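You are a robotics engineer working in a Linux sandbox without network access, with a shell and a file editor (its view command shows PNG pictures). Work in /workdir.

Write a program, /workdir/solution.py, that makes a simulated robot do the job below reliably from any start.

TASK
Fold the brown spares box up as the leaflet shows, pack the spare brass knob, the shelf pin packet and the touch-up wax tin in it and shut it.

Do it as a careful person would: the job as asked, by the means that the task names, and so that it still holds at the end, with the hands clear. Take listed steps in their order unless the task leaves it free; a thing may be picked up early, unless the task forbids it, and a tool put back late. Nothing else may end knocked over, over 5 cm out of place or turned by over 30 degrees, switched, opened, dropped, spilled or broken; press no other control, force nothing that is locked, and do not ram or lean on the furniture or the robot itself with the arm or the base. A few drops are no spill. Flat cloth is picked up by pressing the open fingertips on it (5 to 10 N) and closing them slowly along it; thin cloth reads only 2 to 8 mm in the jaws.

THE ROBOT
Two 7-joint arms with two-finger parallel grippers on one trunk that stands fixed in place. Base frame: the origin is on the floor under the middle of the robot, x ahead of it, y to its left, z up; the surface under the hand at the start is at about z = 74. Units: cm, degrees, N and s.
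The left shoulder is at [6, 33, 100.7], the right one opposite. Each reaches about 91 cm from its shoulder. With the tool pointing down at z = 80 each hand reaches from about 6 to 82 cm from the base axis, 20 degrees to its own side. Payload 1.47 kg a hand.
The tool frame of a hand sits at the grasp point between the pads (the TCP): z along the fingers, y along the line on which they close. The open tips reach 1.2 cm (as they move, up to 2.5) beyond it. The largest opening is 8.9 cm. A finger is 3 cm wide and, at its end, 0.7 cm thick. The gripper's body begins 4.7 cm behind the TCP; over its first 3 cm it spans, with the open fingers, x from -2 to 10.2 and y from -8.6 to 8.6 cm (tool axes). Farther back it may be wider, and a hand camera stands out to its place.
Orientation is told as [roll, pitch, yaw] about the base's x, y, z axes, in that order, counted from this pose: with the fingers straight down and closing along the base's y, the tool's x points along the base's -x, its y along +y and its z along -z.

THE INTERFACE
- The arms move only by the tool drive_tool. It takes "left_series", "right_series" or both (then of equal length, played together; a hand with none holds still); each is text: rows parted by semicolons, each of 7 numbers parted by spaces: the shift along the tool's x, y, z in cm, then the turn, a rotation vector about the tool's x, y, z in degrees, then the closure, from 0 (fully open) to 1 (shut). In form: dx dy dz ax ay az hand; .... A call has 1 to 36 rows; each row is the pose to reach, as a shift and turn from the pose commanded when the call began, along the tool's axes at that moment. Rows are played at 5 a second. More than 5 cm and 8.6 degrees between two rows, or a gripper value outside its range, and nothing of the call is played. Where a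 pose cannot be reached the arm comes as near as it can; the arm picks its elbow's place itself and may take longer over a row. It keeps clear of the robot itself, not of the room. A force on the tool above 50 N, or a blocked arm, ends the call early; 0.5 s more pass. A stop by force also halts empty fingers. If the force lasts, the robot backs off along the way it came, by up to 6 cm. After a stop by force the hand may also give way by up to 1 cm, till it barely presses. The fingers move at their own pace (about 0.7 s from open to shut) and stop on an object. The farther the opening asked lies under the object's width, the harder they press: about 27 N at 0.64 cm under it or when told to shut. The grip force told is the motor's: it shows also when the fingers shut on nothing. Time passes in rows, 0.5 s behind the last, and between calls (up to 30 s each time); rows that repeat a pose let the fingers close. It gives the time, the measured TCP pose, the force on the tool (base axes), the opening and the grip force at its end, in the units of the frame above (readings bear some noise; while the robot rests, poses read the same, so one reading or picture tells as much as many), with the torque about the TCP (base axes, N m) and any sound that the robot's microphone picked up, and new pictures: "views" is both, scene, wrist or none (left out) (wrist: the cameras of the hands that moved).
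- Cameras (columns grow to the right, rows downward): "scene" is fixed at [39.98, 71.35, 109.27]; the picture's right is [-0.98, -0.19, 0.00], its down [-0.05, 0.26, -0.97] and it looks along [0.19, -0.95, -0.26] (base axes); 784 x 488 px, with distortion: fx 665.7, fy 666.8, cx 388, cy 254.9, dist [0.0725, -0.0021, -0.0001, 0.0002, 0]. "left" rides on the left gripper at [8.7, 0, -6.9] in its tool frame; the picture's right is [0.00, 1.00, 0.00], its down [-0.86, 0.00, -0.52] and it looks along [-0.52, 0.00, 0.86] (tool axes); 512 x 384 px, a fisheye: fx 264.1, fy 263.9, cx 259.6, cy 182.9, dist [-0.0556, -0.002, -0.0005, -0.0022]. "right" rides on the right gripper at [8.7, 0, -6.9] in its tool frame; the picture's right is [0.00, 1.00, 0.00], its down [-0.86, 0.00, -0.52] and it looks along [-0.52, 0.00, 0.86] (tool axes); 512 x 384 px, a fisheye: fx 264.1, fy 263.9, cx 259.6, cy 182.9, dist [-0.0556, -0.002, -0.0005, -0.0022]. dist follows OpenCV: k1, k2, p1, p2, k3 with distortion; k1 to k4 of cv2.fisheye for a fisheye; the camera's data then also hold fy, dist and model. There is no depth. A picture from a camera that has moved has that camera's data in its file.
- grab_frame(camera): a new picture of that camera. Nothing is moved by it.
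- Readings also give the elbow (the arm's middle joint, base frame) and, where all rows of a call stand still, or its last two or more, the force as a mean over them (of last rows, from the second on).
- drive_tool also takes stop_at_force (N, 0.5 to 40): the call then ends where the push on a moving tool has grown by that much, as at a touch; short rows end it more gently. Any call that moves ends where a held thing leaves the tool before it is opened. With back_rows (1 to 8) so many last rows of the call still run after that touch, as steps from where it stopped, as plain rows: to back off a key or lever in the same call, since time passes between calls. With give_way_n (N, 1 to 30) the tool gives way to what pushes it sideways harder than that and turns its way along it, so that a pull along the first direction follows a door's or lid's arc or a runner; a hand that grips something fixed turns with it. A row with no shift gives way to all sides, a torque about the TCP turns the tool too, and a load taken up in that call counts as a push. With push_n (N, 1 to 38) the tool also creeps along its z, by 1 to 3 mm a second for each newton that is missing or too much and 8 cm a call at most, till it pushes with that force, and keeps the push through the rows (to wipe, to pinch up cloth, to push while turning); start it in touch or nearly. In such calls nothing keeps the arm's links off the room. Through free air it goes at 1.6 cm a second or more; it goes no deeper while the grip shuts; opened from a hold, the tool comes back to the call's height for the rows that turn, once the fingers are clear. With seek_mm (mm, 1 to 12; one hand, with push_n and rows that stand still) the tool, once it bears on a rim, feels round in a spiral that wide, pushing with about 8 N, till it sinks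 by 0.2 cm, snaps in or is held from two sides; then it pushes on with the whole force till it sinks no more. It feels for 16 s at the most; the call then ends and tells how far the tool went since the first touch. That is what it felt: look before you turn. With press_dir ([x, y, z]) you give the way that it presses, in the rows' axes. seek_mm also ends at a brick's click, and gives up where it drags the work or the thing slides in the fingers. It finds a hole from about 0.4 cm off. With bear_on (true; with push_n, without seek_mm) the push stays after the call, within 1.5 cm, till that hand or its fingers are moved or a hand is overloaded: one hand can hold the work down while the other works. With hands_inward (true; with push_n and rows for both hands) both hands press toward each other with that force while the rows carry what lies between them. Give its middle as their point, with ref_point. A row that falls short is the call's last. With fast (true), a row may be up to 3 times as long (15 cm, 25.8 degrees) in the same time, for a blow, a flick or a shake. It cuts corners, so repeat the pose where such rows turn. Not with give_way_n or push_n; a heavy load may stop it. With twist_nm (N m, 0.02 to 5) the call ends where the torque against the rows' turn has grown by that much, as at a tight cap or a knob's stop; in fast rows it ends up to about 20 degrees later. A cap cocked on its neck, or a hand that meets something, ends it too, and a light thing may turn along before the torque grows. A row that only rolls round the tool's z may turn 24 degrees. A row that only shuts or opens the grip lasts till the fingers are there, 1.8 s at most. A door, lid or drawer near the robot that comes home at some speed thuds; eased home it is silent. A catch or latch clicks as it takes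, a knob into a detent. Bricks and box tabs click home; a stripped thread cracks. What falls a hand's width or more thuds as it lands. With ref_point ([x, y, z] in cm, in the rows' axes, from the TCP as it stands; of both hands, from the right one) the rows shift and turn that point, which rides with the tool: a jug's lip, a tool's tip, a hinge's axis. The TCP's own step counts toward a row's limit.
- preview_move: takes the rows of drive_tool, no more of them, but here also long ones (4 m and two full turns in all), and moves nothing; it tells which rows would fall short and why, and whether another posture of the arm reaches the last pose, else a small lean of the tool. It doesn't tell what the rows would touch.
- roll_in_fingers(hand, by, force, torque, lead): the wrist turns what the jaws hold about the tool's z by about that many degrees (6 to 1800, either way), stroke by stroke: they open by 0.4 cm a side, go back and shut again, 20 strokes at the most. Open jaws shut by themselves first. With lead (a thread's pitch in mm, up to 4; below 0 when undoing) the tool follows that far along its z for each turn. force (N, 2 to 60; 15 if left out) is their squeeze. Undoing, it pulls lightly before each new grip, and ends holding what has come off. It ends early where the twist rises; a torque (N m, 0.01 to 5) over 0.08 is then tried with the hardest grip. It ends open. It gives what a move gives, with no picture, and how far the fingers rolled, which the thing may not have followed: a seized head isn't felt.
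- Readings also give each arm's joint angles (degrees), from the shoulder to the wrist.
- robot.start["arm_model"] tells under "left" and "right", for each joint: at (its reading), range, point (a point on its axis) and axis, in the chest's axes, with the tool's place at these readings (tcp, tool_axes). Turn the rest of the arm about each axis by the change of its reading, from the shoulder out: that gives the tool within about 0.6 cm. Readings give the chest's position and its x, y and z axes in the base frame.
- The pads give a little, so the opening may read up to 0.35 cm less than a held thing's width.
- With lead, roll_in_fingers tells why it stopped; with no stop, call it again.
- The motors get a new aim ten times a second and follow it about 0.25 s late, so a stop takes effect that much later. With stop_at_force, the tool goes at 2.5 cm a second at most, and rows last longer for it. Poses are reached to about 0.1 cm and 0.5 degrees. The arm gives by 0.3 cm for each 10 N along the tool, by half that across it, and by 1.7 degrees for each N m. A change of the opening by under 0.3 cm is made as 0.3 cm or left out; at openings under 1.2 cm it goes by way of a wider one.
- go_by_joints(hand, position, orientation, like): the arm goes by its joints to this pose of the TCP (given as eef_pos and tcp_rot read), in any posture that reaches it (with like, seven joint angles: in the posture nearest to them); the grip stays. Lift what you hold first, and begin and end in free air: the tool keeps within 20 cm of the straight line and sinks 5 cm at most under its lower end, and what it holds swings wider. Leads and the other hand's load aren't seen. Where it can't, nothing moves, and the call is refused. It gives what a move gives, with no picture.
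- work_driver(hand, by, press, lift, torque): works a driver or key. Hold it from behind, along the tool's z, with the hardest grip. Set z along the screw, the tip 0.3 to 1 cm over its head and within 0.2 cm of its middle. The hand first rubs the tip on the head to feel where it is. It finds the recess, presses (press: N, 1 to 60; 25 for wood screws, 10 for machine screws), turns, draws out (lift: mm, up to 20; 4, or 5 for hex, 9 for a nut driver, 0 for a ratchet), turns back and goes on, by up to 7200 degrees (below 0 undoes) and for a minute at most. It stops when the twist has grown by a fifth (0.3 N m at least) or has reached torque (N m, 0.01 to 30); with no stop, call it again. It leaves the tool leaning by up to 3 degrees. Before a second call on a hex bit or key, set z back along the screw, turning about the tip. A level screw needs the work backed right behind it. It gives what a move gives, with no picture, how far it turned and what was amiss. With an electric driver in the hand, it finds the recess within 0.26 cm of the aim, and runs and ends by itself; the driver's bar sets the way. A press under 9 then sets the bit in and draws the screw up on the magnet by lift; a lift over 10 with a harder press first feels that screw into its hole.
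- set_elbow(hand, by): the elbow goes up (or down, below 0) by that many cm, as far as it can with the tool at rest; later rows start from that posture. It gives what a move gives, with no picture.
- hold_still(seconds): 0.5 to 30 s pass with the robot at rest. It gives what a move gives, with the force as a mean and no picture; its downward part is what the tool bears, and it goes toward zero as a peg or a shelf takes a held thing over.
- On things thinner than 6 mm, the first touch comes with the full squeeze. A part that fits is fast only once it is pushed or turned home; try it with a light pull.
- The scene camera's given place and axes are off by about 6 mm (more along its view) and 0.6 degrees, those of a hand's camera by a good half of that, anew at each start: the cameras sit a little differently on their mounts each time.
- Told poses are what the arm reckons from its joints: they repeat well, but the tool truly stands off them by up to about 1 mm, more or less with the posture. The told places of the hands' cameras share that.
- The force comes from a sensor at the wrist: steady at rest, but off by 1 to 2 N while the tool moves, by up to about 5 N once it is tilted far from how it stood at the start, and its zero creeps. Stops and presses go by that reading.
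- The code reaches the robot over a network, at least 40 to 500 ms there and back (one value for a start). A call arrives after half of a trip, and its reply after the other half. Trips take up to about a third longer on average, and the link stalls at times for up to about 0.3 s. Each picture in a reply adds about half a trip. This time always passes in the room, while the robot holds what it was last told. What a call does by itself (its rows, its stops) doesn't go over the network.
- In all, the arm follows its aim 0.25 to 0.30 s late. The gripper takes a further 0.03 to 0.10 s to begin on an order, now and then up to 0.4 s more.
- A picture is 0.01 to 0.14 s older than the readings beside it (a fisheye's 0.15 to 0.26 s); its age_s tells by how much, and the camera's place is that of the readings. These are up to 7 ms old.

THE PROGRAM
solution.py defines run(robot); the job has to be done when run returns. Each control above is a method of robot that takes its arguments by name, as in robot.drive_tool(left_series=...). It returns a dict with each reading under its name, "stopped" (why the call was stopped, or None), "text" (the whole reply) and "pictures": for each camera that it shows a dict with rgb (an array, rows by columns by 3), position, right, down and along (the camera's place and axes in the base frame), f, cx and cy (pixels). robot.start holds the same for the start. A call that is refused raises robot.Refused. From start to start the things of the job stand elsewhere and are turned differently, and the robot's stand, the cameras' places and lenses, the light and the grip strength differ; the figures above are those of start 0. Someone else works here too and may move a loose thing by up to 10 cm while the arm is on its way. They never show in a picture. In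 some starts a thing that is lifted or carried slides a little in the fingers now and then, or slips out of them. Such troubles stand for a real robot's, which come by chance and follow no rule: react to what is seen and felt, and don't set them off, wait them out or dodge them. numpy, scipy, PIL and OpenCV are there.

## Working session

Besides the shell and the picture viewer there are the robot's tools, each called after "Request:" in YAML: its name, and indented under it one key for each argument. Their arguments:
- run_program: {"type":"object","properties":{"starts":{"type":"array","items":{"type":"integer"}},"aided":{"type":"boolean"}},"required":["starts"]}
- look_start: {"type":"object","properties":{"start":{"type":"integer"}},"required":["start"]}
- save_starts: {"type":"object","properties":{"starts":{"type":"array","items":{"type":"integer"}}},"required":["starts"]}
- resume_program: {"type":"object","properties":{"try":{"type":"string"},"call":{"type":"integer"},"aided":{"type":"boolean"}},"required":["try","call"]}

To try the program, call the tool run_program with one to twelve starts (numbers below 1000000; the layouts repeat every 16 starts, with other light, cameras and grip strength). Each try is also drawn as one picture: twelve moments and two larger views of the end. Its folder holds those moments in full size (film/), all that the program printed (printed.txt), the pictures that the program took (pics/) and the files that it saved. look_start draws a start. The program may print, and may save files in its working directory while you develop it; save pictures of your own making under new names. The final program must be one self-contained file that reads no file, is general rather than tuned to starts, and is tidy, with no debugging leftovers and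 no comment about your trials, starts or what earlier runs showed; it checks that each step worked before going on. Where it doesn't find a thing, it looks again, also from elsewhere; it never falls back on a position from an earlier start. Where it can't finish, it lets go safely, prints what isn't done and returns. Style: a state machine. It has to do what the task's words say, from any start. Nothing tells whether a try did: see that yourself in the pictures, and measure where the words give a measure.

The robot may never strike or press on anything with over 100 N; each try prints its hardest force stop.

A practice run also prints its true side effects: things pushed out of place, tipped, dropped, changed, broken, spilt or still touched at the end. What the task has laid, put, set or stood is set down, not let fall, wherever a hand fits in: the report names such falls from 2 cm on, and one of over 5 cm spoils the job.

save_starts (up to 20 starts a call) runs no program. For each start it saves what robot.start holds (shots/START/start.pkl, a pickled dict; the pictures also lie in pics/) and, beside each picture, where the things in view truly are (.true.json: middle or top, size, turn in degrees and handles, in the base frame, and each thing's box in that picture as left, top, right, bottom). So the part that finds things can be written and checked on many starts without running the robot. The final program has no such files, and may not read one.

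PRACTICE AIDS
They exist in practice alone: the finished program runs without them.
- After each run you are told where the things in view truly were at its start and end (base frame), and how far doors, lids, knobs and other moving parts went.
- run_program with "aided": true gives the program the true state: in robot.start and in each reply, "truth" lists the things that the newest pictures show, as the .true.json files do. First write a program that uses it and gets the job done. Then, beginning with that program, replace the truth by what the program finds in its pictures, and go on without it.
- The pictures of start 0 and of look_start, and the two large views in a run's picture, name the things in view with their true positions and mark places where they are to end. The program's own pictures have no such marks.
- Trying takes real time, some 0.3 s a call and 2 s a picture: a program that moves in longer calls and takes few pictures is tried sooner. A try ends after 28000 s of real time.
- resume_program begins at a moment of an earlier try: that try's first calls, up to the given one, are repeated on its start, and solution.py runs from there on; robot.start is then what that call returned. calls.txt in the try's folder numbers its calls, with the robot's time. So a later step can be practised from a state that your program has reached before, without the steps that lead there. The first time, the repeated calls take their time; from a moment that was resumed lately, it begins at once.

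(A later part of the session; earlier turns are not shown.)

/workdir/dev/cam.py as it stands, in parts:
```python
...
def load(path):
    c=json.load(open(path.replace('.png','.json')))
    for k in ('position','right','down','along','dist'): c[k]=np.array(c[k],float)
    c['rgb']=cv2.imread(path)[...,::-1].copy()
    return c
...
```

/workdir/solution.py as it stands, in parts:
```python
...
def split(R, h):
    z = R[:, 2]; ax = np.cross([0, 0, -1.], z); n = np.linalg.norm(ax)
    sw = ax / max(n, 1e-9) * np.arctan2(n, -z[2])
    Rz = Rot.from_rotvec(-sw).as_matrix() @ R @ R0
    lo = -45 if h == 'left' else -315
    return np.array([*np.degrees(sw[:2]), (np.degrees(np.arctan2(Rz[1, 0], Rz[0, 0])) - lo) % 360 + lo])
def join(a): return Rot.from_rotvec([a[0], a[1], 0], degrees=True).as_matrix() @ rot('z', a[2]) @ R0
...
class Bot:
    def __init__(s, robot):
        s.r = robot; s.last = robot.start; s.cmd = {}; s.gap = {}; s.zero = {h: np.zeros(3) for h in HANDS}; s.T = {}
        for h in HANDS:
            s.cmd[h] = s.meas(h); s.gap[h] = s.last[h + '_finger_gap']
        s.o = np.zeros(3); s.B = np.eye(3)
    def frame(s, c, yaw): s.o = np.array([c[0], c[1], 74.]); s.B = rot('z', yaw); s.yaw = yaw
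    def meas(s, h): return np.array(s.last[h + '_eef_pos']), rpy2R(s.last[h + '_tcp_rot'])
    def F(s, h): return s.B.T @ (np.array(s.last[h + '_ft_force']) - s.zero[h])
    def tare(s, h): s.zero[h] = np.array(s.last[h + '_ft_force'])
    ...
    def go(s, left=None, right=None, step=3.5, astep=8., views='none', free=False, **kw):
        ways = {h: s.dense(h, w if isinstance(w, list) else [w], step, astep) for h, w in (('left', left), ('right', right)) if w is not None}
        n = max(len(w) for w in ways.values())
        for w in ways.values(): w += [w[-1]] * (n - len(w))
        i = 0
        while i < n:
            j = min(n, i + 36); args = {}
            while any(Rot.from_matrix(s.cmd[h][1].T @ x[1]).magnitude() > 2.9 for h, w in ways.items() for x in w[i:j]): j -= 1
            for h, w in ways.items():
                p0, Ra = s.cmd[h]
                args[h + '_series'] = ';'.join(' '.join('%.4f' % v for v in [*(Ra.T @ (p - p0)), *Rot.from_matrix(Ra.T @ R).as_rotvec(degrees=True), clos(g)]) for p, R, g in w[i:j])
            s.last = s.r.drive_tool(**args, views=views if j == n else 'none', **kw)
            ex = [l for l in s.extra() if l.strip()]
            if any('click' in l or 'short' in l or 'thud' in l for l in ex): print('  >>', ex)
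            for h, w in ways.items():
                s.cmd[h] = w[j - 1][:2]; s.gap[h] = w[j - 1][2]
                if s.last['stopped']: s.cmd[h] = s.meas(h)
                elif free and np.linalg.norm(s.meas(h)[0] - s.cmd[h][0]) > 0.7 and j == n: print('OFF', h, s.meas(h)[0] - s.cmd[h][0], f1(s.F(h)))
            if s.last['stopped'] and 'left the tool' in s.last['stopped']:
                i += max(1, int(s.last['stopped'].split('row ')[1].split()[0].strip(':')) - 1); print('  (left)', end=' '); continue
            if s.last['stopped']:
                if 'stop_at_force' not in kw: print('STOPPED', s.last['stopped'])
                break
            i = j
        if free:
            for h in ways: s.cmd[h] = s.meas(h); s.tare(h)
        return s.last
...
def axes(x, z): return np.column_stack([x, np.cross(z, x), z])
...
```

```bash
mkdir -p /workdir/src && cd /workdir && cat > src/1_head.py <<'E'
"""Folds the spares box as its leaflet shows, packs the three spares in it and shuts it.

Units are cm, degrees and N. Most poses are given in the box frame: its origin lies on the
table under the middle of the box's floor, X points to the near side wall, Y to the lid, Z up.
"""
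from collections import Counter, namedtuple

import cv2
import numpy as np
from scipy.spatial.transform import Rotation

HANDS = ('left', 'right')
X, Y, Z = np.eye(3)
TOOL_DOWN = np.diag([-1.0, 1.0, -1.0])
OPEN = 8.88
FINGER_HALF = 1.5       # half a finger's width
SHUT_HALF = 0.53        # half the thickness of the two shut fingertips
SHOULDER = {'left': np.array([6, 33, 100.7]), 'right': np.array([6, -33, 100.7])}
TABLE_Z = 74.0

Pose = namedtuple('Pose', 'p R gap')


class Setback(Exception):
    """A step did not work."""


# ---------------------------------------------------------------- geometry

def cos(a):
    return np.cos(np.radians(a))


def sin(a):
    return np.sin(np.radians(a))


def unit(v):
    return np.asarray(v, float) / np.linalg.norm(v)


def turn(axis, angle):
    """Rotation matrix about a unit axis."""
    k = np.cross(np.eye(3), axis)
    return np.eye(3) + sin(angle) * k + (1 - cos(angle)) * k @ k


def angle_between(a, b):
    return np.degrees(np.arccos(np.clip((np.trace(a.T @ b) - 1) / 2, -1, 1)))


def wrap(angle, period=360):
    return (angle + period / 2) % period - period / 2


def attitude(yaw=0, lean=0, nod=0):
    """Tool axes with the fingers down and the camera at `yaw` from X; the hand then leans
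    toward -Y by `lean` and toward X by `nod`."""
    return turn(Y, nod) @ turn(X, lean) @ turn(Z, yaw + 180) @ TOOL_DOWN


def tool_axes(x, z):
    return np.column_stack([x, np.cross(z, x), z])


def finger_toward(R, direction):
    """Which finger (+1 or -1 along the tool's y) lies toward a direction."""
    return 1 if R[:, 1] @ direction > 0 else -1


def tip_length(gap):
    """How far the fingertips reach beyond the TCP; they swing forward as they shut."""
    return np.sqrt(5.5 ** 2 - (3.5465 - (OPEN - gap) / 2) ** 2) - 3.0039


class Frame:
    """A frame that lies on the table."""

    def __init__(self, x, y, yaw):
        self.x, self.y, self.yaw = x, y, yaw
        self.origin = np.array([x, y, TABLE_Z])
        self.axes = turn(Z, yaw)

    def to_base(self, points):
        return self.origin + np.asarray(points, float) @ self.axes.T

    def from_base(self, points):
        return (np.asarray(points, float) - self.origin) @ self.axes

    def pose(self, tip, R, gap=0, finger=0, dx=0, dy=0):
        """The tool pose that puts a point of the fingertips at `tip`: the middle between them,
        or the inner face of one finger, shifted by dx and dy along the tool's axes."""
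        R = self.axes @ R
        return Pose(self.to_base(tip) - R @ [dx, finger * gap / 2 + dy, tip_length(gap)], R, gap)

E
cat > src/2_arms.py <<'E'

# ---------------------------------------------------------------- the arms

class Arms:
    """Turns lists of poses into drive_tool rows, and keeps track of what was commanded."""

    LOWEST_YAW = {'left': -45, 'right': -315}       # each wrist turns one round from here
    GIVE = np.array([0.018, 0.018, 0.035])          # cm per N along the tool's axes

    def __init__(self, robot):
        self.robot = robot
        self.reply = robot.start
        self.aim = {hand: self.measured(hand) for hand in HANDS}
        self.zero = {hand: np.zeros(3) for hand in HANDS}
        self.clicks = 0

    def measured(self, hand):
        R = Rotation.from_euler('xyz', self.reply[hand + '_tcp_rot'], degrees=True).as_matrix()
        return Pose(np.array(self.reply[hand + '_eef_pos']), R @ TOOL_DOWN,
                    self.reply[hand + '_finger_gap'])

    def force(self, hand):
        return np.array(self.reply[hand + '_ft_force']) - self.zero[hand]

    def tip(self, hand, finger=0, dx=0):
        p, R, gap = self.measured(hand)
        return p + R @ [dx, finger * gap / 2, tip_length(gap)]

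    def shifted(self, hand, by, gap=None):
        p, R, held = self.aim[hand]
        return Pose(p + by, R, held if gap is None else gap)

    def swing_and_yaw(self, hand, R):
        """Splits an attitude into the tool's tilt and its yaw within the wrist's range."""
        axis = np.cross(-Z, R[:, 2])
        size = np.linalg.norm(axis)
        swing = axis / max(size, 1e-9) * np.arctan2(size, -R[2, 2])
        flat = Rotation.from_rotvec(-swing).as_matrix() @ R @ TOOL_DOWN
        yaw, low = np.degrees(np.arctan2(flat[1, 0], flat[0, 0])), self.LOWEST_YAW[hand]
        return np.array([*np.degrees(swing[:2]), (yaw - low) % 360 + low])

    def rows(self, hand, way, step, turn_step):
        """Fills in the poses between those of a way."""
        def attitude_of(a):
            swing = Rotation.from_rotvec([a[0], a[1], 0], degrees=True).as_matrix()
            return swing @ turn(Z, a[2]) @ TOOL_DOWN

        rows, last = [], self.aim[hand]
        for pose in [way] if isinstance(way, Pose) else way:
            a, b = self.swing_and_yaw(hand, last.R), self.swing_and_yaw(hand, pose.R)
            spin = np.linalg.norm((b - a)[:2]) + abs((b - a)[2])
            n = int(max(1, np.ceil(np.linalg.norm(pose.p - last.p) / step), np.ceil(spin / turn_step)))
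            rows += [Pose(last.p + t * (pose.p - last.p), attitude_of(a + t * (b - a)),
                          last.gap + t * (pose.gap - last.gap)) for t in np.arange(1, n + 1) / n]
            last = pose
        return rows

    def series(self, hand, rows):
        p0, R0, _ = self.aim[hand]
        closure = lambda gap: np.interp(gap, [0, 0.8, 2.21, 4.4, 6.69, OPEN], [1, 0.9, 0.75, 0.5, 0.25, 0])
        numbers = ([*R0.T @ (p - p0), *Rotation.from_matrix(R0.T @ R).as_rotvec(degrees=True), closure(gap)]
                   for p, R, gap in rows)
        return ';'.join(' '.join(f'{v:.4f}' for v in row) for row in numbers)

    def drive(self, ways, step=3.5, turn_step=8.0, **options):
        """Plays a way (a pose or a list of poses) for each hand named; tells why it was stopped."""
        ways = {hand: self.rows(hand, way, step, turn_step) for hand, way in ways.items()}
        count = max(map(len, ways.values()))
        ways = {hand: rows + rows[-1:] * (count - len(rows)) for hand, rows in ways.items()}
        first = 0
        while first < count:
            end = min(count, first + 36)
            while any(angle_between(self.aim[hand].R, pose.R) > 165
                      for hand in ways for pose in ways[hand][first:end]):
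                end -= 1
            series = {hand + '_series': self.series(hand, ways[hand][first:end]) for hand in ways}
            self.reply = self.robot.drive_tool(**series, views='none', **options)
            self.clicks += self.reply['text'].count('click')
            stopped = self.reply['stopped']
            for hand in ways:
                last = ways[hand][end - 1]
                self.aim[hand] = self.measured(hand)._replace(gap=last.gap) if stopped else last
            if stopped and 'left the tool' in stopped:
                first += max(1, int(stopped.split('row ')[1].split()[0].strip(':,')) - 1)
            elif stopped:
                return stopped
            else:
                first = end
        return None

    def work(self, ways, **options):
        """A move in touch with the card, which has to run to its end."""
        stopped = self.drive(ways, **options)
        if stopped:
            raise Setback(f'a move was stopped: {stopped}')

    def travel(self, ways, **options):
        """A move that ends in free air, where the aim and the force's zero are taken anew."""
        self.work(ways, **options)
        for hand in ways:
            self.settle(hand)

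    def settle(self, hand):
        self.aim[hand] = self.measured(hand)._replace(gap=self.aim[hand].gap)
        self.zero[hand] = np.array(self.reply[hand + '_ft_force'])

    def press(self, hand, direction, force, way=None, rows=5, **options):
        """Keeps up a push along a direction, on the spot or along a way."""
        aim = self.aim[hand]
        self.work({hand: way or [aim] * rows}, push_n=force,
                  press_dir=list(aim.R.T @ unit(direction)), **options)
        p, R, _ = self.measured(hand)
        self.aim[hand] = self.aim[hand]._replace(p=p - R @ (self.GIVE * (R.T @ self.force(hand))))

    def bear_down(self, hand, force):
        """Leaves a hand pressing straight down, without the side force that its give brings."""
        self.press(hand, -Z, 0.4 * force, bear_on=True)
        for gain in (0.068, 0.045):
            relief = self.shifted(hand, gain * self.force(hand) * [1, 1, 0])
            self.press(hand, -Z, force, [relief] * 5, bear_on=True)

    def rise(self, hand, height, gap=None):
        lift = max(0.1, TABLE_Z + height - self.tip(hand)[2])
        self.travel({hand: self.shifted(hand, lift * Z, gap)})

    def repose(self, hand, pose, like):
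        rpy = Rotation.from_matrix(pose.R @ TOOL_DOWN).as_euler('xyz', degrees=True)
        self.reply = self.robot.go_by_joints(hand=hand, position=pose.p.tolist(),
                                             orientation=rpy.tolist(), like=like)
        self.settle(hand)

    def wait(self, seconds):
        self.reply = self.robot.hold_still(seconds=seconds)

E
cat > dev/x.py <<'E'
import json
np.set_printoptions(precision=2, suppress=True)
def truth(robot, cam='scene'):
    T={t['name']:t for t in robot.grab_frame(camera=cam).get('truth',[])}
    return T
def run(robot):
    A=Arms(robot); T={t['name']:t for t in robot.start['truth']}
    t=T['brown spares box']; box=Frame(*t['centre'][:2],t['yaw']%360); print(t)
    for h,y in (('left',24),('right',-24)):
        A.travel({h:Pose(np.array([42,y,102.]),TOOL_DOWN,OPEN)})
        A.repose(h,A.aim[h],[-10,35,35,110,-10,50,-140]); print(A.reply[h+'_joint angles'])
    h='right'; R=attitude(0)
    A.travel({h:box.pose([0,0,10],R,OPEN)}); A.travel({h:box.pose([0,0,1],R,OPEN)})
    def show(n):
        T=truth(robot,'right'); b=T['brown spares box']; print(n,A.tip(h),A.force(h),b['centre'],b['yaw'],A.reply[h+'_joint angles'])
    A.press(h,-Z,5); show('pressed')
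    p,R0,g=A.aim[h]
    A.press(h,-Z,5,[Pose(p+[-4,0,0],R0,g)],step=0.4); show('x-4')
    p,R0,g=A.aim[h]
    A.press(h,-Z,5,[Pose(p,turn(Z,15)@R0,g)],turn_step=2); show('turn 15')
    p,R0,g=A.aim[h]
    A.press(h,-Z,2,[Pose(p+[0,-5,0],turn(Z,15)@R0,g)],step=0.4); show('turn 15, y-5')
    p,R0,g=A.aim[h]
    A.press(h,-Z,12,[Pose(p+[-3,-3,0],turn(Z,15)@R0,g)],step=0.4); show('turn 15, -3 -3')
    A.rise(h,17)
    h='left'
    for n in ('spare brass knob','shelf pin packet','touch-up wax tin'):
        c=T[n]['centre']; F=Frame(c[0],c[1],180); print(T[n])
        A.travel({h:F.pose([0,0,12],attitude(0),OPEN)}); truth(robot,'left')
        A.travel({h:F.pose([0,0,5],attitude(0),OPEN)}); truth(robot,'left')
E
cat src/1_head.py src/2_arms.py dev/x.py > solution.py; python3 -c "
exec(open('solution.py').read()); print(turn(Z,30)@X, turn(X,30)@Y, tip_length(0), tip_length(OPEN))"
```

```text
[0.87 0.5  0.  ] [0.   0.87 0.5 ] 2.4230381560876477 1.199947969420398
```

Request:
run_program:
  starts: [14]
  aided: true

```text
start 14: the program ran to its end; ended at 46 s after 30 calls; force stops 0; side effects: none; picture: runs/037_start14/film.png
truly, at the start (base frame, cm): brown spares box middle [62.2, -2.1, 74.1], turned 132.0 degrees; spare brass knob middle [55.7, 39.3, 75.8], turned -165.0 degrees; brown spares box inside top [62.1, -2.2, 74.3], turned 132.0 degrees; shelf pin packet middle [57.7, 31.8, 75.3], turned -159.0 degrees; touch-up wax tin middle [59.8, 24.3, 75.3], turned -165.0 degrees; brown spares box right lid wing middle [41.8, -7.8, 74.1], turned to 0.0 degrees (shut 90.0, open 0.0); brown spares box right back ear middle [48.1, -0.7, 74.1], turned to 0.0 degrees (shut 90.0, open 0.0); brown spares box lid middle [48.5, -14.6, 74.1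], turned to -0.0 degrees (shut 90.0, open 0.0); brown spares box back wall middle [55.1, -8.5, 74.1], turned to -0.0 degrees (shut 90.0, open 0.0); brown spares box lid flap middle [42.1, -20.4, 74.1], turned to 0.0 degrees (shut 90.0, open 0.0); brown spares box right side middle [55.1, 5.7, 74.1], turned to 0.0 degrees (shut 90.0, open 0.0); brown spares box left lid wing middle [54.7, -21.9, 74.1], turned to 0.0 degrees (shut 90.0, open 0.0); brown spares box left back ear middle [62.3, -16.3, 74.1], turned to 0.0 degrees (shut 90.0, open 0.0); brown spares box left side middle [69.3, -9.9, 74.1], turned to -0.0 degrees (shut 90.0, open 0.0); brown spares box right front ear middle [62.3, 12.3, 74.1], turned to -0.0 degrees (shut 90.0, open 0.0); brown spares box front wall middle [69.3, 4.4, 74.1], turned to -0.0 degrees (shut 90.0, open 0.0)
truly, at the end (base frame, cm): brown spares box middle [56.3, -6.0, 74.2], turned 142.0 degrees; spare brass knob middle [55.7, 39.3, 75.8], turned -165.0 degrees; brown spares box inside top [56.2, -6.2, 74.3], turned 142.0 degrees; shelf pin packet middle [57.7, 31.8, 75.3], turned -159.0 degrees; touch-up wax tin middle [59.8, 24.3, 75.3], turned -165.0 degrees; spares dish middle [57.7, 31.8, 74.7], turned -165.0 degrees; brown spares box right front ear middle [53.9, 8.1, 74.2], turned to 0.0 degrees (shut 90.0, open 0.0); brown spares box back wall middle [50.4, -13.6, 74.2], turned to -0.0 degrees (shut 90.0, open 0.0); brown spares box left side middle [64.7, -12.5, 74.2], turned to 0.0 degrees (shut 90.0, open 0.0); brown spares box inner wall middle [65.5, 5.8, 74.2], turned to -0.0 degrees (shut 90.0, open 0.0); brown spares box left back ear middle [58.8, -20.0, 74.2], turned to 0.0 degrees (shut 90.0, open 0.0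); brown spares box right side middle [47.9, 0.4, 74.2], turned to 0.0 degrees (shut 90.0, open 0.0); brown spares box wall top middle [63.8, 3.7, 74.2], turned to -0.0 degrees (shut 90.0, open 0.0); brown spares box front wall middle [62.2, 1.5, 74.2], turned to 0.0 degrees (shut 90.0, open 0.0); brown spares box right back ear middle [42.1, -7.1, 74.2], turned to 0.0 degrees (shut 90.0, open 0.0); brown spares box lid middle [44.9, -20.8, 74.1], turned to 0.0 degrees (shut 90.0, open 0.0)
truly, parts that move: brown spares box right lid wing turns from 90 (shut) to 0 (open) degrees: 0 at the start, 0 to 0 on the way, 0 at the end; brown spares box right back ear turns from 90 (shut) to 0 (open) degrees: 0 at the start, 0 to 0 on the way, 0 at the end; brown spares box lid turns from 90 (shut) to 0 (open) degrees: -0 at the start, -0 to -0 on the way, 0 at the end; brown spares box back wall turns from 90 (shut) to 0 (open) degrees: -0 at the start, -0 to -0 on the way, -0 at the end; brown spares box lid flap turns from 90 (shut) to 0 (open) degrees: 0 at the start, 0 to 0 on the way, 0 at the end; brown spares box right side turns from 90 (shut) to 0 (open) degrees: 0 at the start, 0 to 0 on the way, 0 at the end; brown spares box left lid wing turns from 90 (shut) to 0 (open) degrees: 0 at the start, 0 to 0 on the way, 0 at the end; brown spares box left back ear turns from 90 (shut) to 0 (open) degrees: 0 at the start, 0 to 0 on the way, 0 at the end
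{'name': 'brown spares box', 'centre': [62.2, -2.1, 74.1], 'size': [16.3, 14.3, 0.3], 'yaw': 132.0, 'tilt': 0, 'foot_top_z': [74.0, 74.3]}
[39.9, -22.7, -22.1, 128.7, -8.7, 72.7, -158.0]
[39.7, -22.6, -21.9, 128.8, -8.7, 72.5, -158.2]
pressed [62.23 -2.02 74.26] [-1.4 -1.3  4.8] [62.3, -2.0, 74.1] 132.0 [40.2, 49.6, -15.4, 81.4, 15.1, 50.9, -111.7]
x-4 [58.46 -2.02 74.25] [ 1.8 -1.5  5.6] [59.2, -1.7, 74.1] 133.0 [43.2, 43.3, -15.3, 93.0, 14.6, 45.2, -110.3]
turn 15 [58.25 -1.94 74.28] [0.3 0.7 3.9] [59.1, -1.8, 74.1] 133.0 [40.4, 42.7, -11.7, 92.9, 11.2, 45.4, -123.2]
turn 15, y-5 [58.09 -6.99 74.3 ] [0.1 0.9 1.7] [59.1, -4.0, 74.1] 135.0 [34.1, 38.1, -8.6, 100.6, 8.2, 41.9, -140.7]
turn 15, -3 -3 [55.7  -9.77 74.25] [ 3.   2.9 11.3] [56.6, -5.9, 74.1] 142.0 [29.5, 32.4, -4.9, 110.8, 5.7, 36.0, -155.8]
{'name': 'spare brass knob', 'centre': [55.7, 39.3, 75.8], 'size': [3.1, 2.9, 2.8], 'yaw': -165.0, 'tilt': 0, 'foot_top_z': [74.4, 77.2]}
{'name': 'shelf pin packet', 'centre': [57.7, 31.8, 75.3], 'size': [5.0, 3.4, 1.8], 'yaw': -159.0, 'tilt': 0, 'foot_top_z': [74.4, 76.2]}
{'name': 'touch-up wax tin', 'centre': [59.8, 24.3, 75.3], 'size': [4.5, 4.5, 1.9], 'yaw': -165.0, 'tilt': 0, 'foot_top_z': [74.4, 76.3]}
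```

```bash
cd /workdir
ls runs/037_start14/pics | grep png | tr '\n' ' '; python3 -c "
import cv2,numpy as np,glob
fs=sorted(glob.glob('runs/037_start14/pics/*left.png'))[-6:]
a=[cv2.imread(f) for f in fs]
cv2.imwrite('v/a.png',np.vstack([np.hstack(a[0::2]),np.hstack(a[1::2])]))
"
```

```text
000_left.png 000_right.png 000_scene.png 010_right.png 012_right.png 015_right.png 017_right.png 020_right.png 025_left.png 027_left.png 029_left.png 032_left.png 034_left.png 036_left.png 
```

View /workdir/v/a.png

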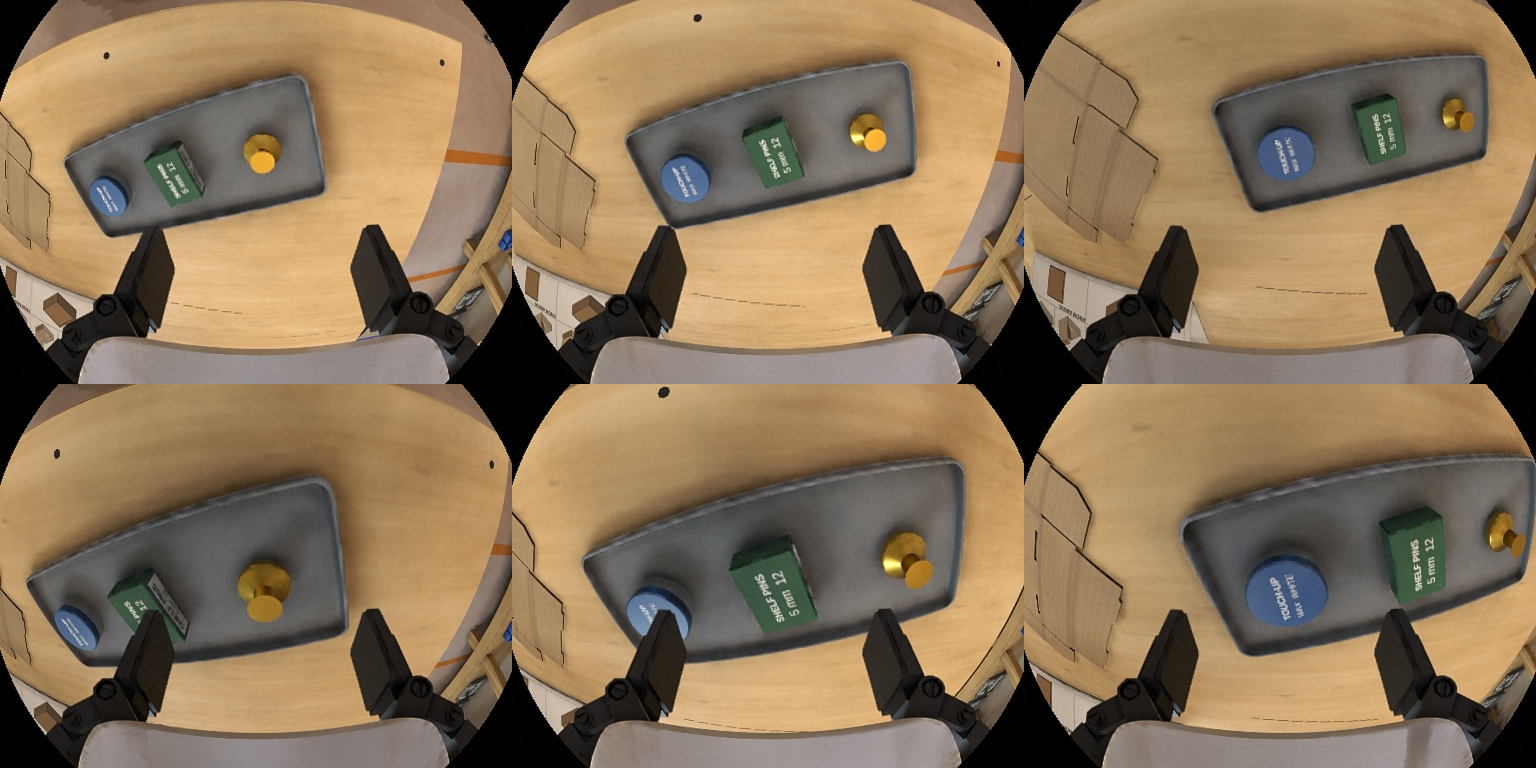

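```bash
cd /workdir; python3 -c "
import cv2,numpy as np,json
out=[]
for s in (0,5,14,3,9):
    im=cv2.imread(f'shots/{s}/pics/000_scene.png')
    for t in json.load(open(f'shots/{s}/pics/000_scene.true.json'))['things']:
        if t['name']=='spare brass knob':
            l,tp,r,b=t['box']; c=((l+r)/2,(tp+b)/2); print(s,t)
            out.append(cv2.resize(cv2.getRectSubPix(im,(70,70),c),None,fx=4,fy=4,interpolation=cv2.INTER_CUBIC))
im=cv2.imread('runs/037_start14/pics/032_left.png'); out.append(cv2.resize(cv2.getRectSubPix(im,(70,70),(395,177)),None,fx=4,fy=4,interpolation=cv2.INTER_CUBIC))
cv2.imwrite('v/a.png',np.hstack(out))
"
```

```text
0 {'name': 'spare brass knob', 'centre': [55.8, 15.2, 75.8], 'size': [3.1, 2.9, 2.8], 'yaw': -113.0, 'tilt': 0, 'foot_top_z': [74.4, 77.2], 'box': [324, 410, 356, 446]}
5 {'name': 'spare brass knob', 'centre': [58.5, 37.2, 75.8], 'size': [3.1, 2.9, 2.8], 'yaw': -162.0, 'tilt': 0, 'foot_top_z': [74.4, 77.2], 'box': [193, 401, 223, 435]}
14 {'name': 'spare brass knob', 'centre': [55.7, 39.3, 75.8], 'size': [3.1, 2.9, 2.8], 'yaw': -165.0, 'tilt': 0, 'foot_top_z': [74.4, 77.2], 'box': [259, 220, 276, 237]}
3 {'name': 'spare brass knob', 'centre': [56.7, 33.4, 75.8], 'size': [3.1, 2.9, 2.8], 'yaw': -147.0, 'tilt': 0, 'foot_top_z': [74.4, 77.2], 'box': [237, 258, 251, 272]}
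9 {'name': 'spare brass knob', 'centre': [72.8, 30.0, 75.8], 'size': [3.1, 2.9, 2.8], 'yaw': -114.0, 'tilt': 0, 'foot_top_z': [74.4, 77.2], 'box': [308, 234, 325, 251]}
```

View /workdir/v/a.png

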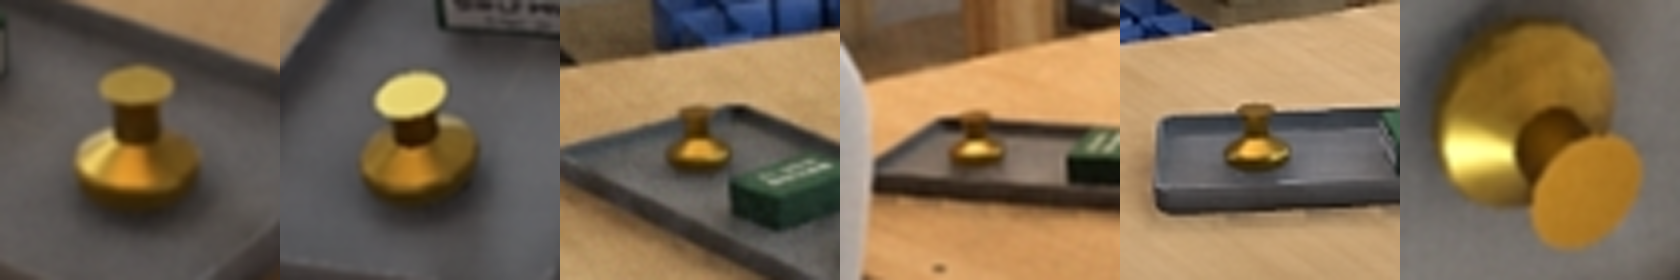

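```bash
cd /workdir; cat runs/032_start8/printed.txt | cut -c1-150 | head -20; cat runs/035_start8/printed.txt | cut -c1-170; cat runs/036_start8/printed.txt | cut -c1-170; awk '/^def run/,0' runs/034_start8/solution.py
```

```text
BW=0 FW=89 IW=89 L=0 LBE=88 LFE=90 LS=89 RBE=89 RFE=90 RS=89 WT=90 box=[47.4, -14.2, 74.2] 168.0 0
hold left (2.5 -2.5 10.1) (5.0 -4.5 26.3) (3.5 -1.7 25.7)
BW=0 FW=89 IW=89 LBE=88 LF=0 LFE=90 LS=89 RBE=89 RFE=90 RS=89 WT=90 box=[47.5, -14.2, 74.1] 167.0 0
pushed (1.1 6.9 2.7) (-0.07 29.21 0.01) L=0 LF=0 box=[47.5, -14.2, 74.1] 167.0 0
1.0 (0.8 6.6 -0.9) (-0.03 29.16 1.01) L=2 LF=0 box=[47.5, -14.2, 74.1] 167.0 0
2.1 (0.3 8.4 -0.1) (-0.14 29.09 2.19) BW=2 LF=0 box=[47.5, -14.2, 74.1] 168.0 0
8 (0.8 -0.0 -1.6) (0.15 27.43 2.98) L=6 LF=1 box=[47.6, -14.0, 74.1] 168.0 0
30 (0.8 0.4 -1.9) (0.13 22.15 8.89) L=14 LF=3 box=[47.6, -14.0, 74.1] 168.0 0
70 (1.3 0.4 -1.2) (0.10 12.46 15.18) L=12 LF=1 RLW=0 box=[47.6, -14.0, 74.1] 168.0 0
98 (1.6 0.6 -1.0) (0.06 4.82 15.98) BW=90 L=11 LF=1 RLW=0 box=[47.6, -14.0, 74.1] 168.0 0
rest (1.3 -0.6 -1.5) (0.05 17.65 12.78) L=1 LF=1 box=[47.6, -14.1, 74.1] 168.0 0
Traceback (most recent call last):
  File "solution.py", line 238, in run
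    hold_tray(b); print(look(b, fr=True)); lift_back(b); twist_wing(b,-1); twist_wing(b,1); twist_flap(b); print(look(b,cams=('scene','left','right'))
                                                         ~~~~~~~~~~^^^^^^
  File "solution.py", line 215, in twist_wing
BW=44 FW=89 IW=89 L=1 LBE=88 LF=48 LFE=90 LLW=61 LS=89 RBE=89 RS=89 WT=90 box=[47.6, -14.2, 74.1] 167.0 0
OFF left [-0.2   0.42 -1.65] (0.0 0.0 0.0)
behind (-0.0 0.1 -0.2) (0.0 0.0 0.0) 0.1 BW=43 L=0 LBE=88 LF=48 LLW=61 RBE=89 RLW=52 box=[47.5, -14.2, 74.1] 167.0 0
[96.4, -55.1, -113.7, 115.7, -3.7, 64.0, 80.2]
upright (-0.0 -0.4 -0.2) (0.0 0.4 0.2) 0.4 BW=90 L=10 LBE=90 LF=48 LLW=61 RBE=90 RLW=52 box=[47.6, -14.2, 74.2] 167.0 0
over (0.2 -1.0 -0.2) (0.0 0.8 0.8) 0.4 BW=90 L=43 LBE=90 LF=48 LLW=61 RBE=90 RLW=52 box=[47.5, -14.1, 74.2] 167.0 0
let go (0.1 0.1 -0.2) (-0.2 -0.0 1.3) 0.7 BW=90 L=42 LBE=90 LF=48 LLW=61 RBE=90 RLW=52 box=[47.5, -14.0, 74.1] 167.0 0
beside (0.0 0.0 0.0) (-0.0 0.2 0.8) 0.2 BW=90 L=41 LBE=90 LF=48 LLW=61 RBE=90 RLW=52 box=[47.6, -13.7, 74.1] 168.0 0
tucked (4.1 0.0 0.4) (-3.7 0.3 1.3) 2.5 BW=90 L=38 LBE=90 LF=48 LLW=88 RBE=90 RLW=92 box=[47.9, -12.8, 74.2] 169.0 0
36 (4.1 -0.3 1.0) (-3.5 -0.6 2.8) 1.9 BW=90 L=48 LBE=90 LF=48 LLW=90 RBE=90 RLW=94 box=[47.9, -12.8, 74.1] 169.0 0
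25 (3.0 -0.2 0.2) (-3.1 0.3 2.6) 2.5 BW=90 L=60 LBE=90 LF=48 LLW=94 RBE=90 RLW=93 box=[48.0, -12.9, 74.1] 168.0 0
released (0.1 0.2 0.1) (-0.6 -0.5 2.9) 0.5 BW=90 L=60 LBE=90 LF=48 LLW=87 RLW=87 box=[48.6, -12.9, 74.1] 168.0 0
BW=90 L=60 LF=48 LLW=87 RLW=87 box=[48.6, -12.9, 74.1] 168.0 0
BW=90 L=60 LF=48 LLW=87 RLW=87 box=[48.6, -12.9, 74.1] 168.0 0
BW=90 IW=89 L=60 LBE=90 LF=48 LLW=87 LS=89 RBE=90 RLW=87 RS=89 box=[48.6, -12.9, 74.1] 168.0 0
backed (-0.0 0.1 0.1) (0.3 0.1 0.1) 21.8 BW=90 L=60 LLW=87 LS=89 RLW=87 RS=89 box=[48.6, -12.9, 74.1] 168.0 0
over (0.0 0.0 0.0) (0.3 0.1 -0.3) 0.0 BW=90 L=60 LLW=87 LS=89 RLW=87 RS=89 box=[48.6, -12.9, 74.1] 168.0 0
folded (-1.1 -3.4 2.6) (0.7 3.0 -0.1) 1.9 BW=90 L=64 LLW=87 LS=89 RLW=87 RS=89 box=[48.6, -13.0, 74.1] 168.0 0
in (-0.7 -2.3 1.3) (0.6 2.9 -0.2) 1.8 BW=90 L=76 LLW=87 LS=89 RLW=87 RS=89 box=[48.6, -13.0, 74.1] 168.0 0
free (-0.4 0.4 -0.1) (0.0 -0.1 -0.1) 0.1 BW=90 L=77 LLW=87 LS=89 RLW=87 RS=89 box=[48.5, -12.8, 74.2] 168.0 0
down (0.7 -6.3 11.5) (-0.7 5.8 -9.6) 22.1 BW=88 L=87 LLW=88 LS=89 RLW=88 RS=89 box=[48.7, -13.0, 74.1] 168.0 0
pressed (-0.43 -5.71 5.76) (0.5 -7.3 13.0) (-0.8 6.9 -11.2) 22.4 BW=88 L=89 LLW=88 LS=89 RLW=88 RS=89 box=[48.7, -13.1, 74.1] 168.0 0
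left off (-0.2 -3.6 0.1) (0.3 3.4 -0.5) 23.4 BW=88 L=89 LLW=88 LS=89 RLW=88 RS=89 box=[48.8, -12.8, 74.1] 168.0 0
right off (-16.3 -6.3 -4.1) (16.8 6.9 4.4) 23.0 BW=88 L=90 LLW=88 LS=89 RLW=88 RS=89 box=[51.7, -9.9, 74.1] 168.0 0
  >> ['left hand out of reach, approached as far as the arm can: row 2 (row 2: the arm would meet the other arm; short by 2.1 cm and 0.0 degrees)']
OFF left [-0.33  0.35 -8.72] (-2.6 -3.7 -1.0)
STOPPED stopped in row 5 (left hand): the force on the tool passed its limit at 64 N (the readings are from after the stop) (hand on the other arm); the commanded pose is
BW=88 IW=89 L=90 LBE=89 LF=90 LLW=88 LS=89 RBE=89 RLW=88 RS=89 WT=90 box=[51.7, -9.9, 74.1] 168.0 0
def run(robot):
    b = Bot(robot); print(look(b, fr=True)); b.gap={'left':7,'right':3}
    twist_wing(b,1); twist_flap(b); print(look(b,cams=('scene','left','right')))
```

```bash
cd /workdir; cat runs/025_start8/printed.txt | cut -c1-150 | head -32; cat runs/026_start8/printed.txt | cut -c1-150; cat runs/028_start8/printed.txt | cut -c1-130; cat runs/030_start8/printed.txt | cut -c1-130; awk '/^def run/,0' runs/029_start8/solution.py
```

```text
BW=0 FW=0 L=0 LBE=0 LFE=-1 LLW=0 LS=81 RBE=0 RLW=0 RS=81 WT=0 box=[48.3, -14.6, 74.1] 169.0 0
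RFE (-0.1 -0.7 -0.1) 2.34 0.8 RFE=149 RS=89 box=[48.3, -14.6, 74.2] 168.0 0
RFE RFE=87 RS=82 box=[48.3, -14.6, 74.2] 168.0 0
LFE (0.3 0.4 0.5) 2.48 0.9 LFE=146 LS=89 box=[48.3, -14.6, 74.1] 169.0 0
LFE LFE=85 LS=81 box=[48.3, -14.6, 74.2] 169.0 0
OFF right [-0.28  0.07 -1.07] (0.4 -1.0 -0.7)
hold left (4.0 -2.0 10.3) (6.5 -3.8 24.7) (2.0 0.4 25.1)
BW=0 FW=0 IW=0 L=0 LBE=-1 LFE=85 LS=81 RBE=0 RFE=87 RS=82 WT=0 box=[48.1, -14.7, 74.2] 168.0 0
RBE (-0.2 0.8 1.1) 2.03 0.6 RBE=152 RS=88 box=[48.1, -14.7, 74.2] 168.0 0
RBE RBE=89 RS=82 box=[48.1, -14.7, 74.2] 168.0 0
LBE (-0.7 1.5 -0.2) 2.03 0.5 LBE=151 LS=90 box=[48.1, -14.7, 74.2] 168.0 0
LBE LBE=88 LS=81 box=[48.1, -14.7, 74.2] 168.0 0
BW=0 FW=0 IW=0 L=0 LBE=88 LFE=85 LS=81 RBE=89 RFE=87 RS=82 WT=0 box=[48.1, -14.7, 74.2] 168.0 0
OFF left [-0.5   0.66 -0.83] (0.1 0.3 0.2)
hold right (3.8 1.6 9.6) (4.5 3.0 25.5) (1.6 -0.9 25.9)
BW=0 FW=0 IW=0 L=0 LBE=88 LFE=85 LS=81 RBE=89 RFE=87 RS=82 WT=0 box=[47.9, -14.4, 74.1] 168.0 0
at (-0.2 -1.4 2.1) (0.07 -17.28 0.02) FW=0 IW=0 LFE=85 LS=81 RFE=87 RS=82 WT=0 box=[47.9, -14.4, 74.1] 168.0 0
pushed (2.2 -6.6 4.7) (0.08 -17.21 0.01) FW=0 IW=0 LFE=85 LS=81 RFE=87 RS=82 WT=0 box=[47.9, -14.4, 74.1] 168.0 0
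1.0 (1.4 -7.9 0.2) (0.04 -17.14 0.87) FW=3 IW=2 LFE=85 LS=81 RFE=87 RS=82 WT=2 box=[47.9, -14.4, 74.1] 168.0 0
2.1 (0.4 -1.9 -0.9) (0.10 -16.21 2.35) FW=11 IW=6 LFE=85 LS=81 RFE=87 RS=82 WT=7 box=[47.9, -14.5, 74.1] 168.0 0
16 (-0.9 -1.8 -1.0) (-0.04 -15.83 2.67) FW=13 IW=6 LFE=85 LS=81 RFE=87 RS=82 WT=7 box=[47.9, -14.5, 74.1] 168.0 0
45 (-1.0 -1.2 -1.4) (-0.03 -13.11 6.01) FW=39 IW=7 LFE=85 LS=81 RFE=87 RS=82 WT=8 box=[47.9, -14.5, 74.1] 168.0 0
88 (-0.1 -1.6 -0.3) (-0.01 -7.66 8.80) FW=82 IW=6 LFE=88 LS=81 RFE=88 RS=82 WT=7 box=[47.9, -14.5, 74.1] 168.0 0
over (-0.0 -2.7 2.1) (-0.04 -3.81 8.18) FW=93 IW=13 LFE=105 LS=80 RFE=108 RS=81 WT=31 box=[47.9, -14.5, 74.1] 168.0 0
rest (0.0 0.0 0.0) (-0.05 -16.02 8.00) FW=52 IW=2 LFE=85 LS=80 RFE=87 RS=81 WT=16 box=[47.9, -14.5, 74.1] 168.0 0
OFF right [-0.64 -0.28 -0.3 ] (-0.1 -0.2 0.0)
(-0.6 -0.2 3.7) (-0.04 6.80 4.93) FW=52 IW=1 LBE=88 LFE=85 LS=84 RBE=89 RFE=87 RS=85 WT=16 box=[47.7, -14.6, 74.1] 168.0 0
7.8 (-0.4 0.2 6.8) (-0.06 6.92 4.37) FW=52 IW=1 LBE=87 LFE=89 LS=92 RBE=88 RFE=89 RS=92 WT=16 box=[47.7, -14.6, 74.1] 168.0 0
6.8 (-0.9 -0.4 6.5) (-0.13 6.94 3.93) FW=52 IW=1 LBE=88 LFE=89 LS=92 RBE=89 RFE=89 RS=92 WT=16 box=[47.7, -14.6, 74.1] 168.0 0
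hold right (-0.3 -0.2 7.5) (-1.1 -0.2 9.4) (-2.5 -0.0 8.1)
(-0.28 6.86 1.61) FW=52 IW=1 LBE=90 LFE=89 LS=92 RBE=93 RFE=89 RS=92 WT=16 box=[47.7, -14.6, 74.1] 168.0 0
BW=0 FW=52 IW=1 L=0 LBE=90 LFE=89 LS=92 RBE=93 RFE=89 RS=92 WT=16 box=[47.7, -14.6, 74.1] 168.0 0
BW=0 FW=52 IW=2 L=0 LBE=88 LFE=85 LS=80 RBE=89 RFE=87 RS=81 WT=16 box=[47.9, -14.5, 74.1] 168.0 0
(0.1 0.2 4.0) (-0.11 6.83 4.92) FW=52 IW=1 LBE=88 LFE=85 LS=84 RBE=89 RFE=87 RS=85 WT=16 box=[47.7, -14.6, 74.1] 168.0 0
(-0.0 0.5 7.3) (-0.06 6.95 4.09) FW=52 IW=1 LBE=89 LFE=89 LS=92 RBE=90 RFE=89 RS=92 WT=16 box=[47.7, -14.6, 74.1] 168.0 0
BW=0 FW=52 IW=1 L=0 LBE=89 LFE=89 LS=92 RBE=90 RFE=89 RS=92 WT=16 box=[47.7, -14.6, 74.1] 168.0 0
open (0.6 -1.7 0.1) (-0.02 -5.80 8.76) 6.44 0.2 FW=90 IW=4 LFE=90 LS=92 RFE=90 RS=92 WT=22 box=[47.7, -14.6, 74.4] 168.0 2
90 55 (0.4 -2.0 2.7) (-0.00 -3.83 7.85) 6.54 0.7 FW=90 IW=10 LFE=90 LS=92 RFE=90 RS=92 WT=34 box=[47.7, -14.6, 74.1] 168.0 0
90 78 (-0.0 -1.4 2.6) (0.02 -3.02 6.32) 6.54 0.9 FW=90 IW=12 LFE=90 LS=92 RFE=90 RS=92 WT=59 box=[47.7, -14.6, 74.1] 168.0 0
88 100 (0.6 -0.2 5.0) (-0.00 -2.81 5.06) 6.61 2.1 FW=90 IW=22 LFE=90 LS=92 RFE=90 RS=92 WT=70 box=[47.7, -14.6, 74.1] 168.0 0
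120 (2.1 -3.6 7.7) (0.00 -2.96 3.50) 4.55 3.5 FW=90 IW=48 LFE=90 LS=92 RFE=90 RS=92 WT=72 box=[47.7, -14.6, 74.1] 168.0 0
STOPPED stopped in row 4 (left hand): the held thing left the tool; the commanded pose is now the measured one
140 (-0.5 0.2 1.0) (-0.01 -3.76 2.14) 3.57 1.7 FW=90 IW=50 LFE=90 LS=92 RFE=90 RS=92 WT=87 box=[47.7, -14.6, 74.1] 168.0 0
155 (0.9 -0.4 4.9) (-0.05 -4.77 1.66) 2.55 2.1 FW=90 IW=58 LFE=90 LS=92 RFE=90 RS=92 WT=96 box=[47.7, -14.6, 74.1] 168.0 0
BW=0 FW=90 IW=22 L=0 LBE=93 LFE=90 LLW=0 LS=92 RBE=95 RFE=90 RS=92 WT=70 box=[47.7, -14.6, 74.1] 168.0 0
start (0.6 -0.1 5.1) (-0.02 -2.85 5.05) 6.54 1.8 FW=90 IW=22 RS=92 WT=70 box=[47.7, -14.6, 74.1] 168.0 0 ['taken']
105 (-0.9 0.5 5.8) (-0.01 -2.86 4.38) 6.19 1.6 FW=90 IW=31 RS=92 WT=73 box=[47.7, -14.6, 74.1] 168.0 0 []
120 (-0.1 0.1 3.7) (0.07 -3.48 3.15) 3.95 0.7 FW=90 IW=39 RS=92 WT=85 box=[47.7, -14.6, 74.1] 168.0 0 []
135 (0.1 0.3 3.9) (0.07 -4.11 2.50) 3.25 2.8 FW=89 IW=42 RS=92 WT=94 box=[47.7, -14.6, 74.1] 168.0 0 []
148 (1.0 -0.6 5.9) (0.03 -4.62 2.03) 2.76 2.3 FW=89 IW=50 RS=92 WT=98 box=[47.7, -14.6, 74.1] 168.0 0 []
160 (2.8 -0.3 5.5) (0.03 -5.24 1.78) 2.13 24.8 FW=89 IW=62 RS=92 WT=95 box=[47.7, -14.6, 74.1] 168.0 0 []
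170 (-0.2 3.1 2.4) (0.08 -5.60 1.58) 2.03 14.8 FW=89 IW=77 RS=91 WT=87 box=[47.7, -14.3, 74.1] 168.0 0 []
180 (0.6 2.0 2.5) (0.11 -6.21 1.59) 1.5 16.4 FW=89 IW=95 RS=91 WT=76 box=[47.6, -14.2, 74.1] 168.0 0 []
186 (0.8 -2.0 0.3) (0.06 -6.78 1.60) 0.94 12.5 FW=90 IW=110 RS=91 WT=70 box=[47.7, -14.2, 74.2] 168.0 0 []
BW=0 FW=90 IW=107 L=0 LBE=88 LFE=90 LS=92 RBE=89 RFE=90 RS=90 WT=71 box=[47.4, -14.2, 74.2] 167.0 0
start (0.0 0.0 0.0) (-0.07 -6.73 5.57) FW=90 IW=107 RS=90 WT=71 box=[47.4, -14.2, 74.2] 167.0 0 []
[]
5 (1.6 -1.4 5.1) (-0.11 -6.70 5.26) FW=90 IW=107 RS=90 WT=72 box=[47.5, -14.2, 74.1] 167.0 0 []
[]
10 (1.6 -2.6 8.9) (-0.11 -6.69 5.24) FW=90 IW=106 RS=90 WT=72 box=[47.5, -14.2, 74.1] 167.0 0 []
  >> ['heard: click, click']
['heard: click, click']
20 (5.2 -3.4 19.6) (-0.12 -6.55 5.10) FW=91 IW=93 RS=89 WT=86 box=[47.5, -14.2, 74.1] 167.0 0 ['heard: click, click']
[]
30 (9.2 -7.0 28.7) (-0.13 -6.54 5.05) FW=91 IW=89 RS=89 WT=90 box=[47.5, -14.3, 74.1] 167.0 0 []
OFF left [-0.18  0.37 -0.76] (-0.1 0.2 0.1)
BW=0 FW=89 IW=89 L=0 LBE=88 LFE=90 LS=89 RBE=89 RFE=90 RS=89 WT=90 box=[47.4, -14.2, 74.2] 168.0 0
def run(robot):
    b = Bot(robot); print(look(b, fr=True)); h='left'; R=ori(0); f=fing(R,[0,-1,0])
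    st = lambda *a: print(*a, f1(b.F(h)), f2(b.tip(h, f)), b.last['left_finger_gap'], b.last['left_gripper_force'], look(b, *FR[:4], cams=('scene', 'right')), b.extra())
    st('start'); b.gap['left']=0.6
    for i in range(3):
        b.go(left=shift(b,h,[0,0,-0.3]),step=0.15); st(i)
    b.go(left=shift(b,h,[0,0,0],3)); st('open')
    rise(b,'left'); rise(b,'right'); print(look(b,cams=('scene','left','right')))
```

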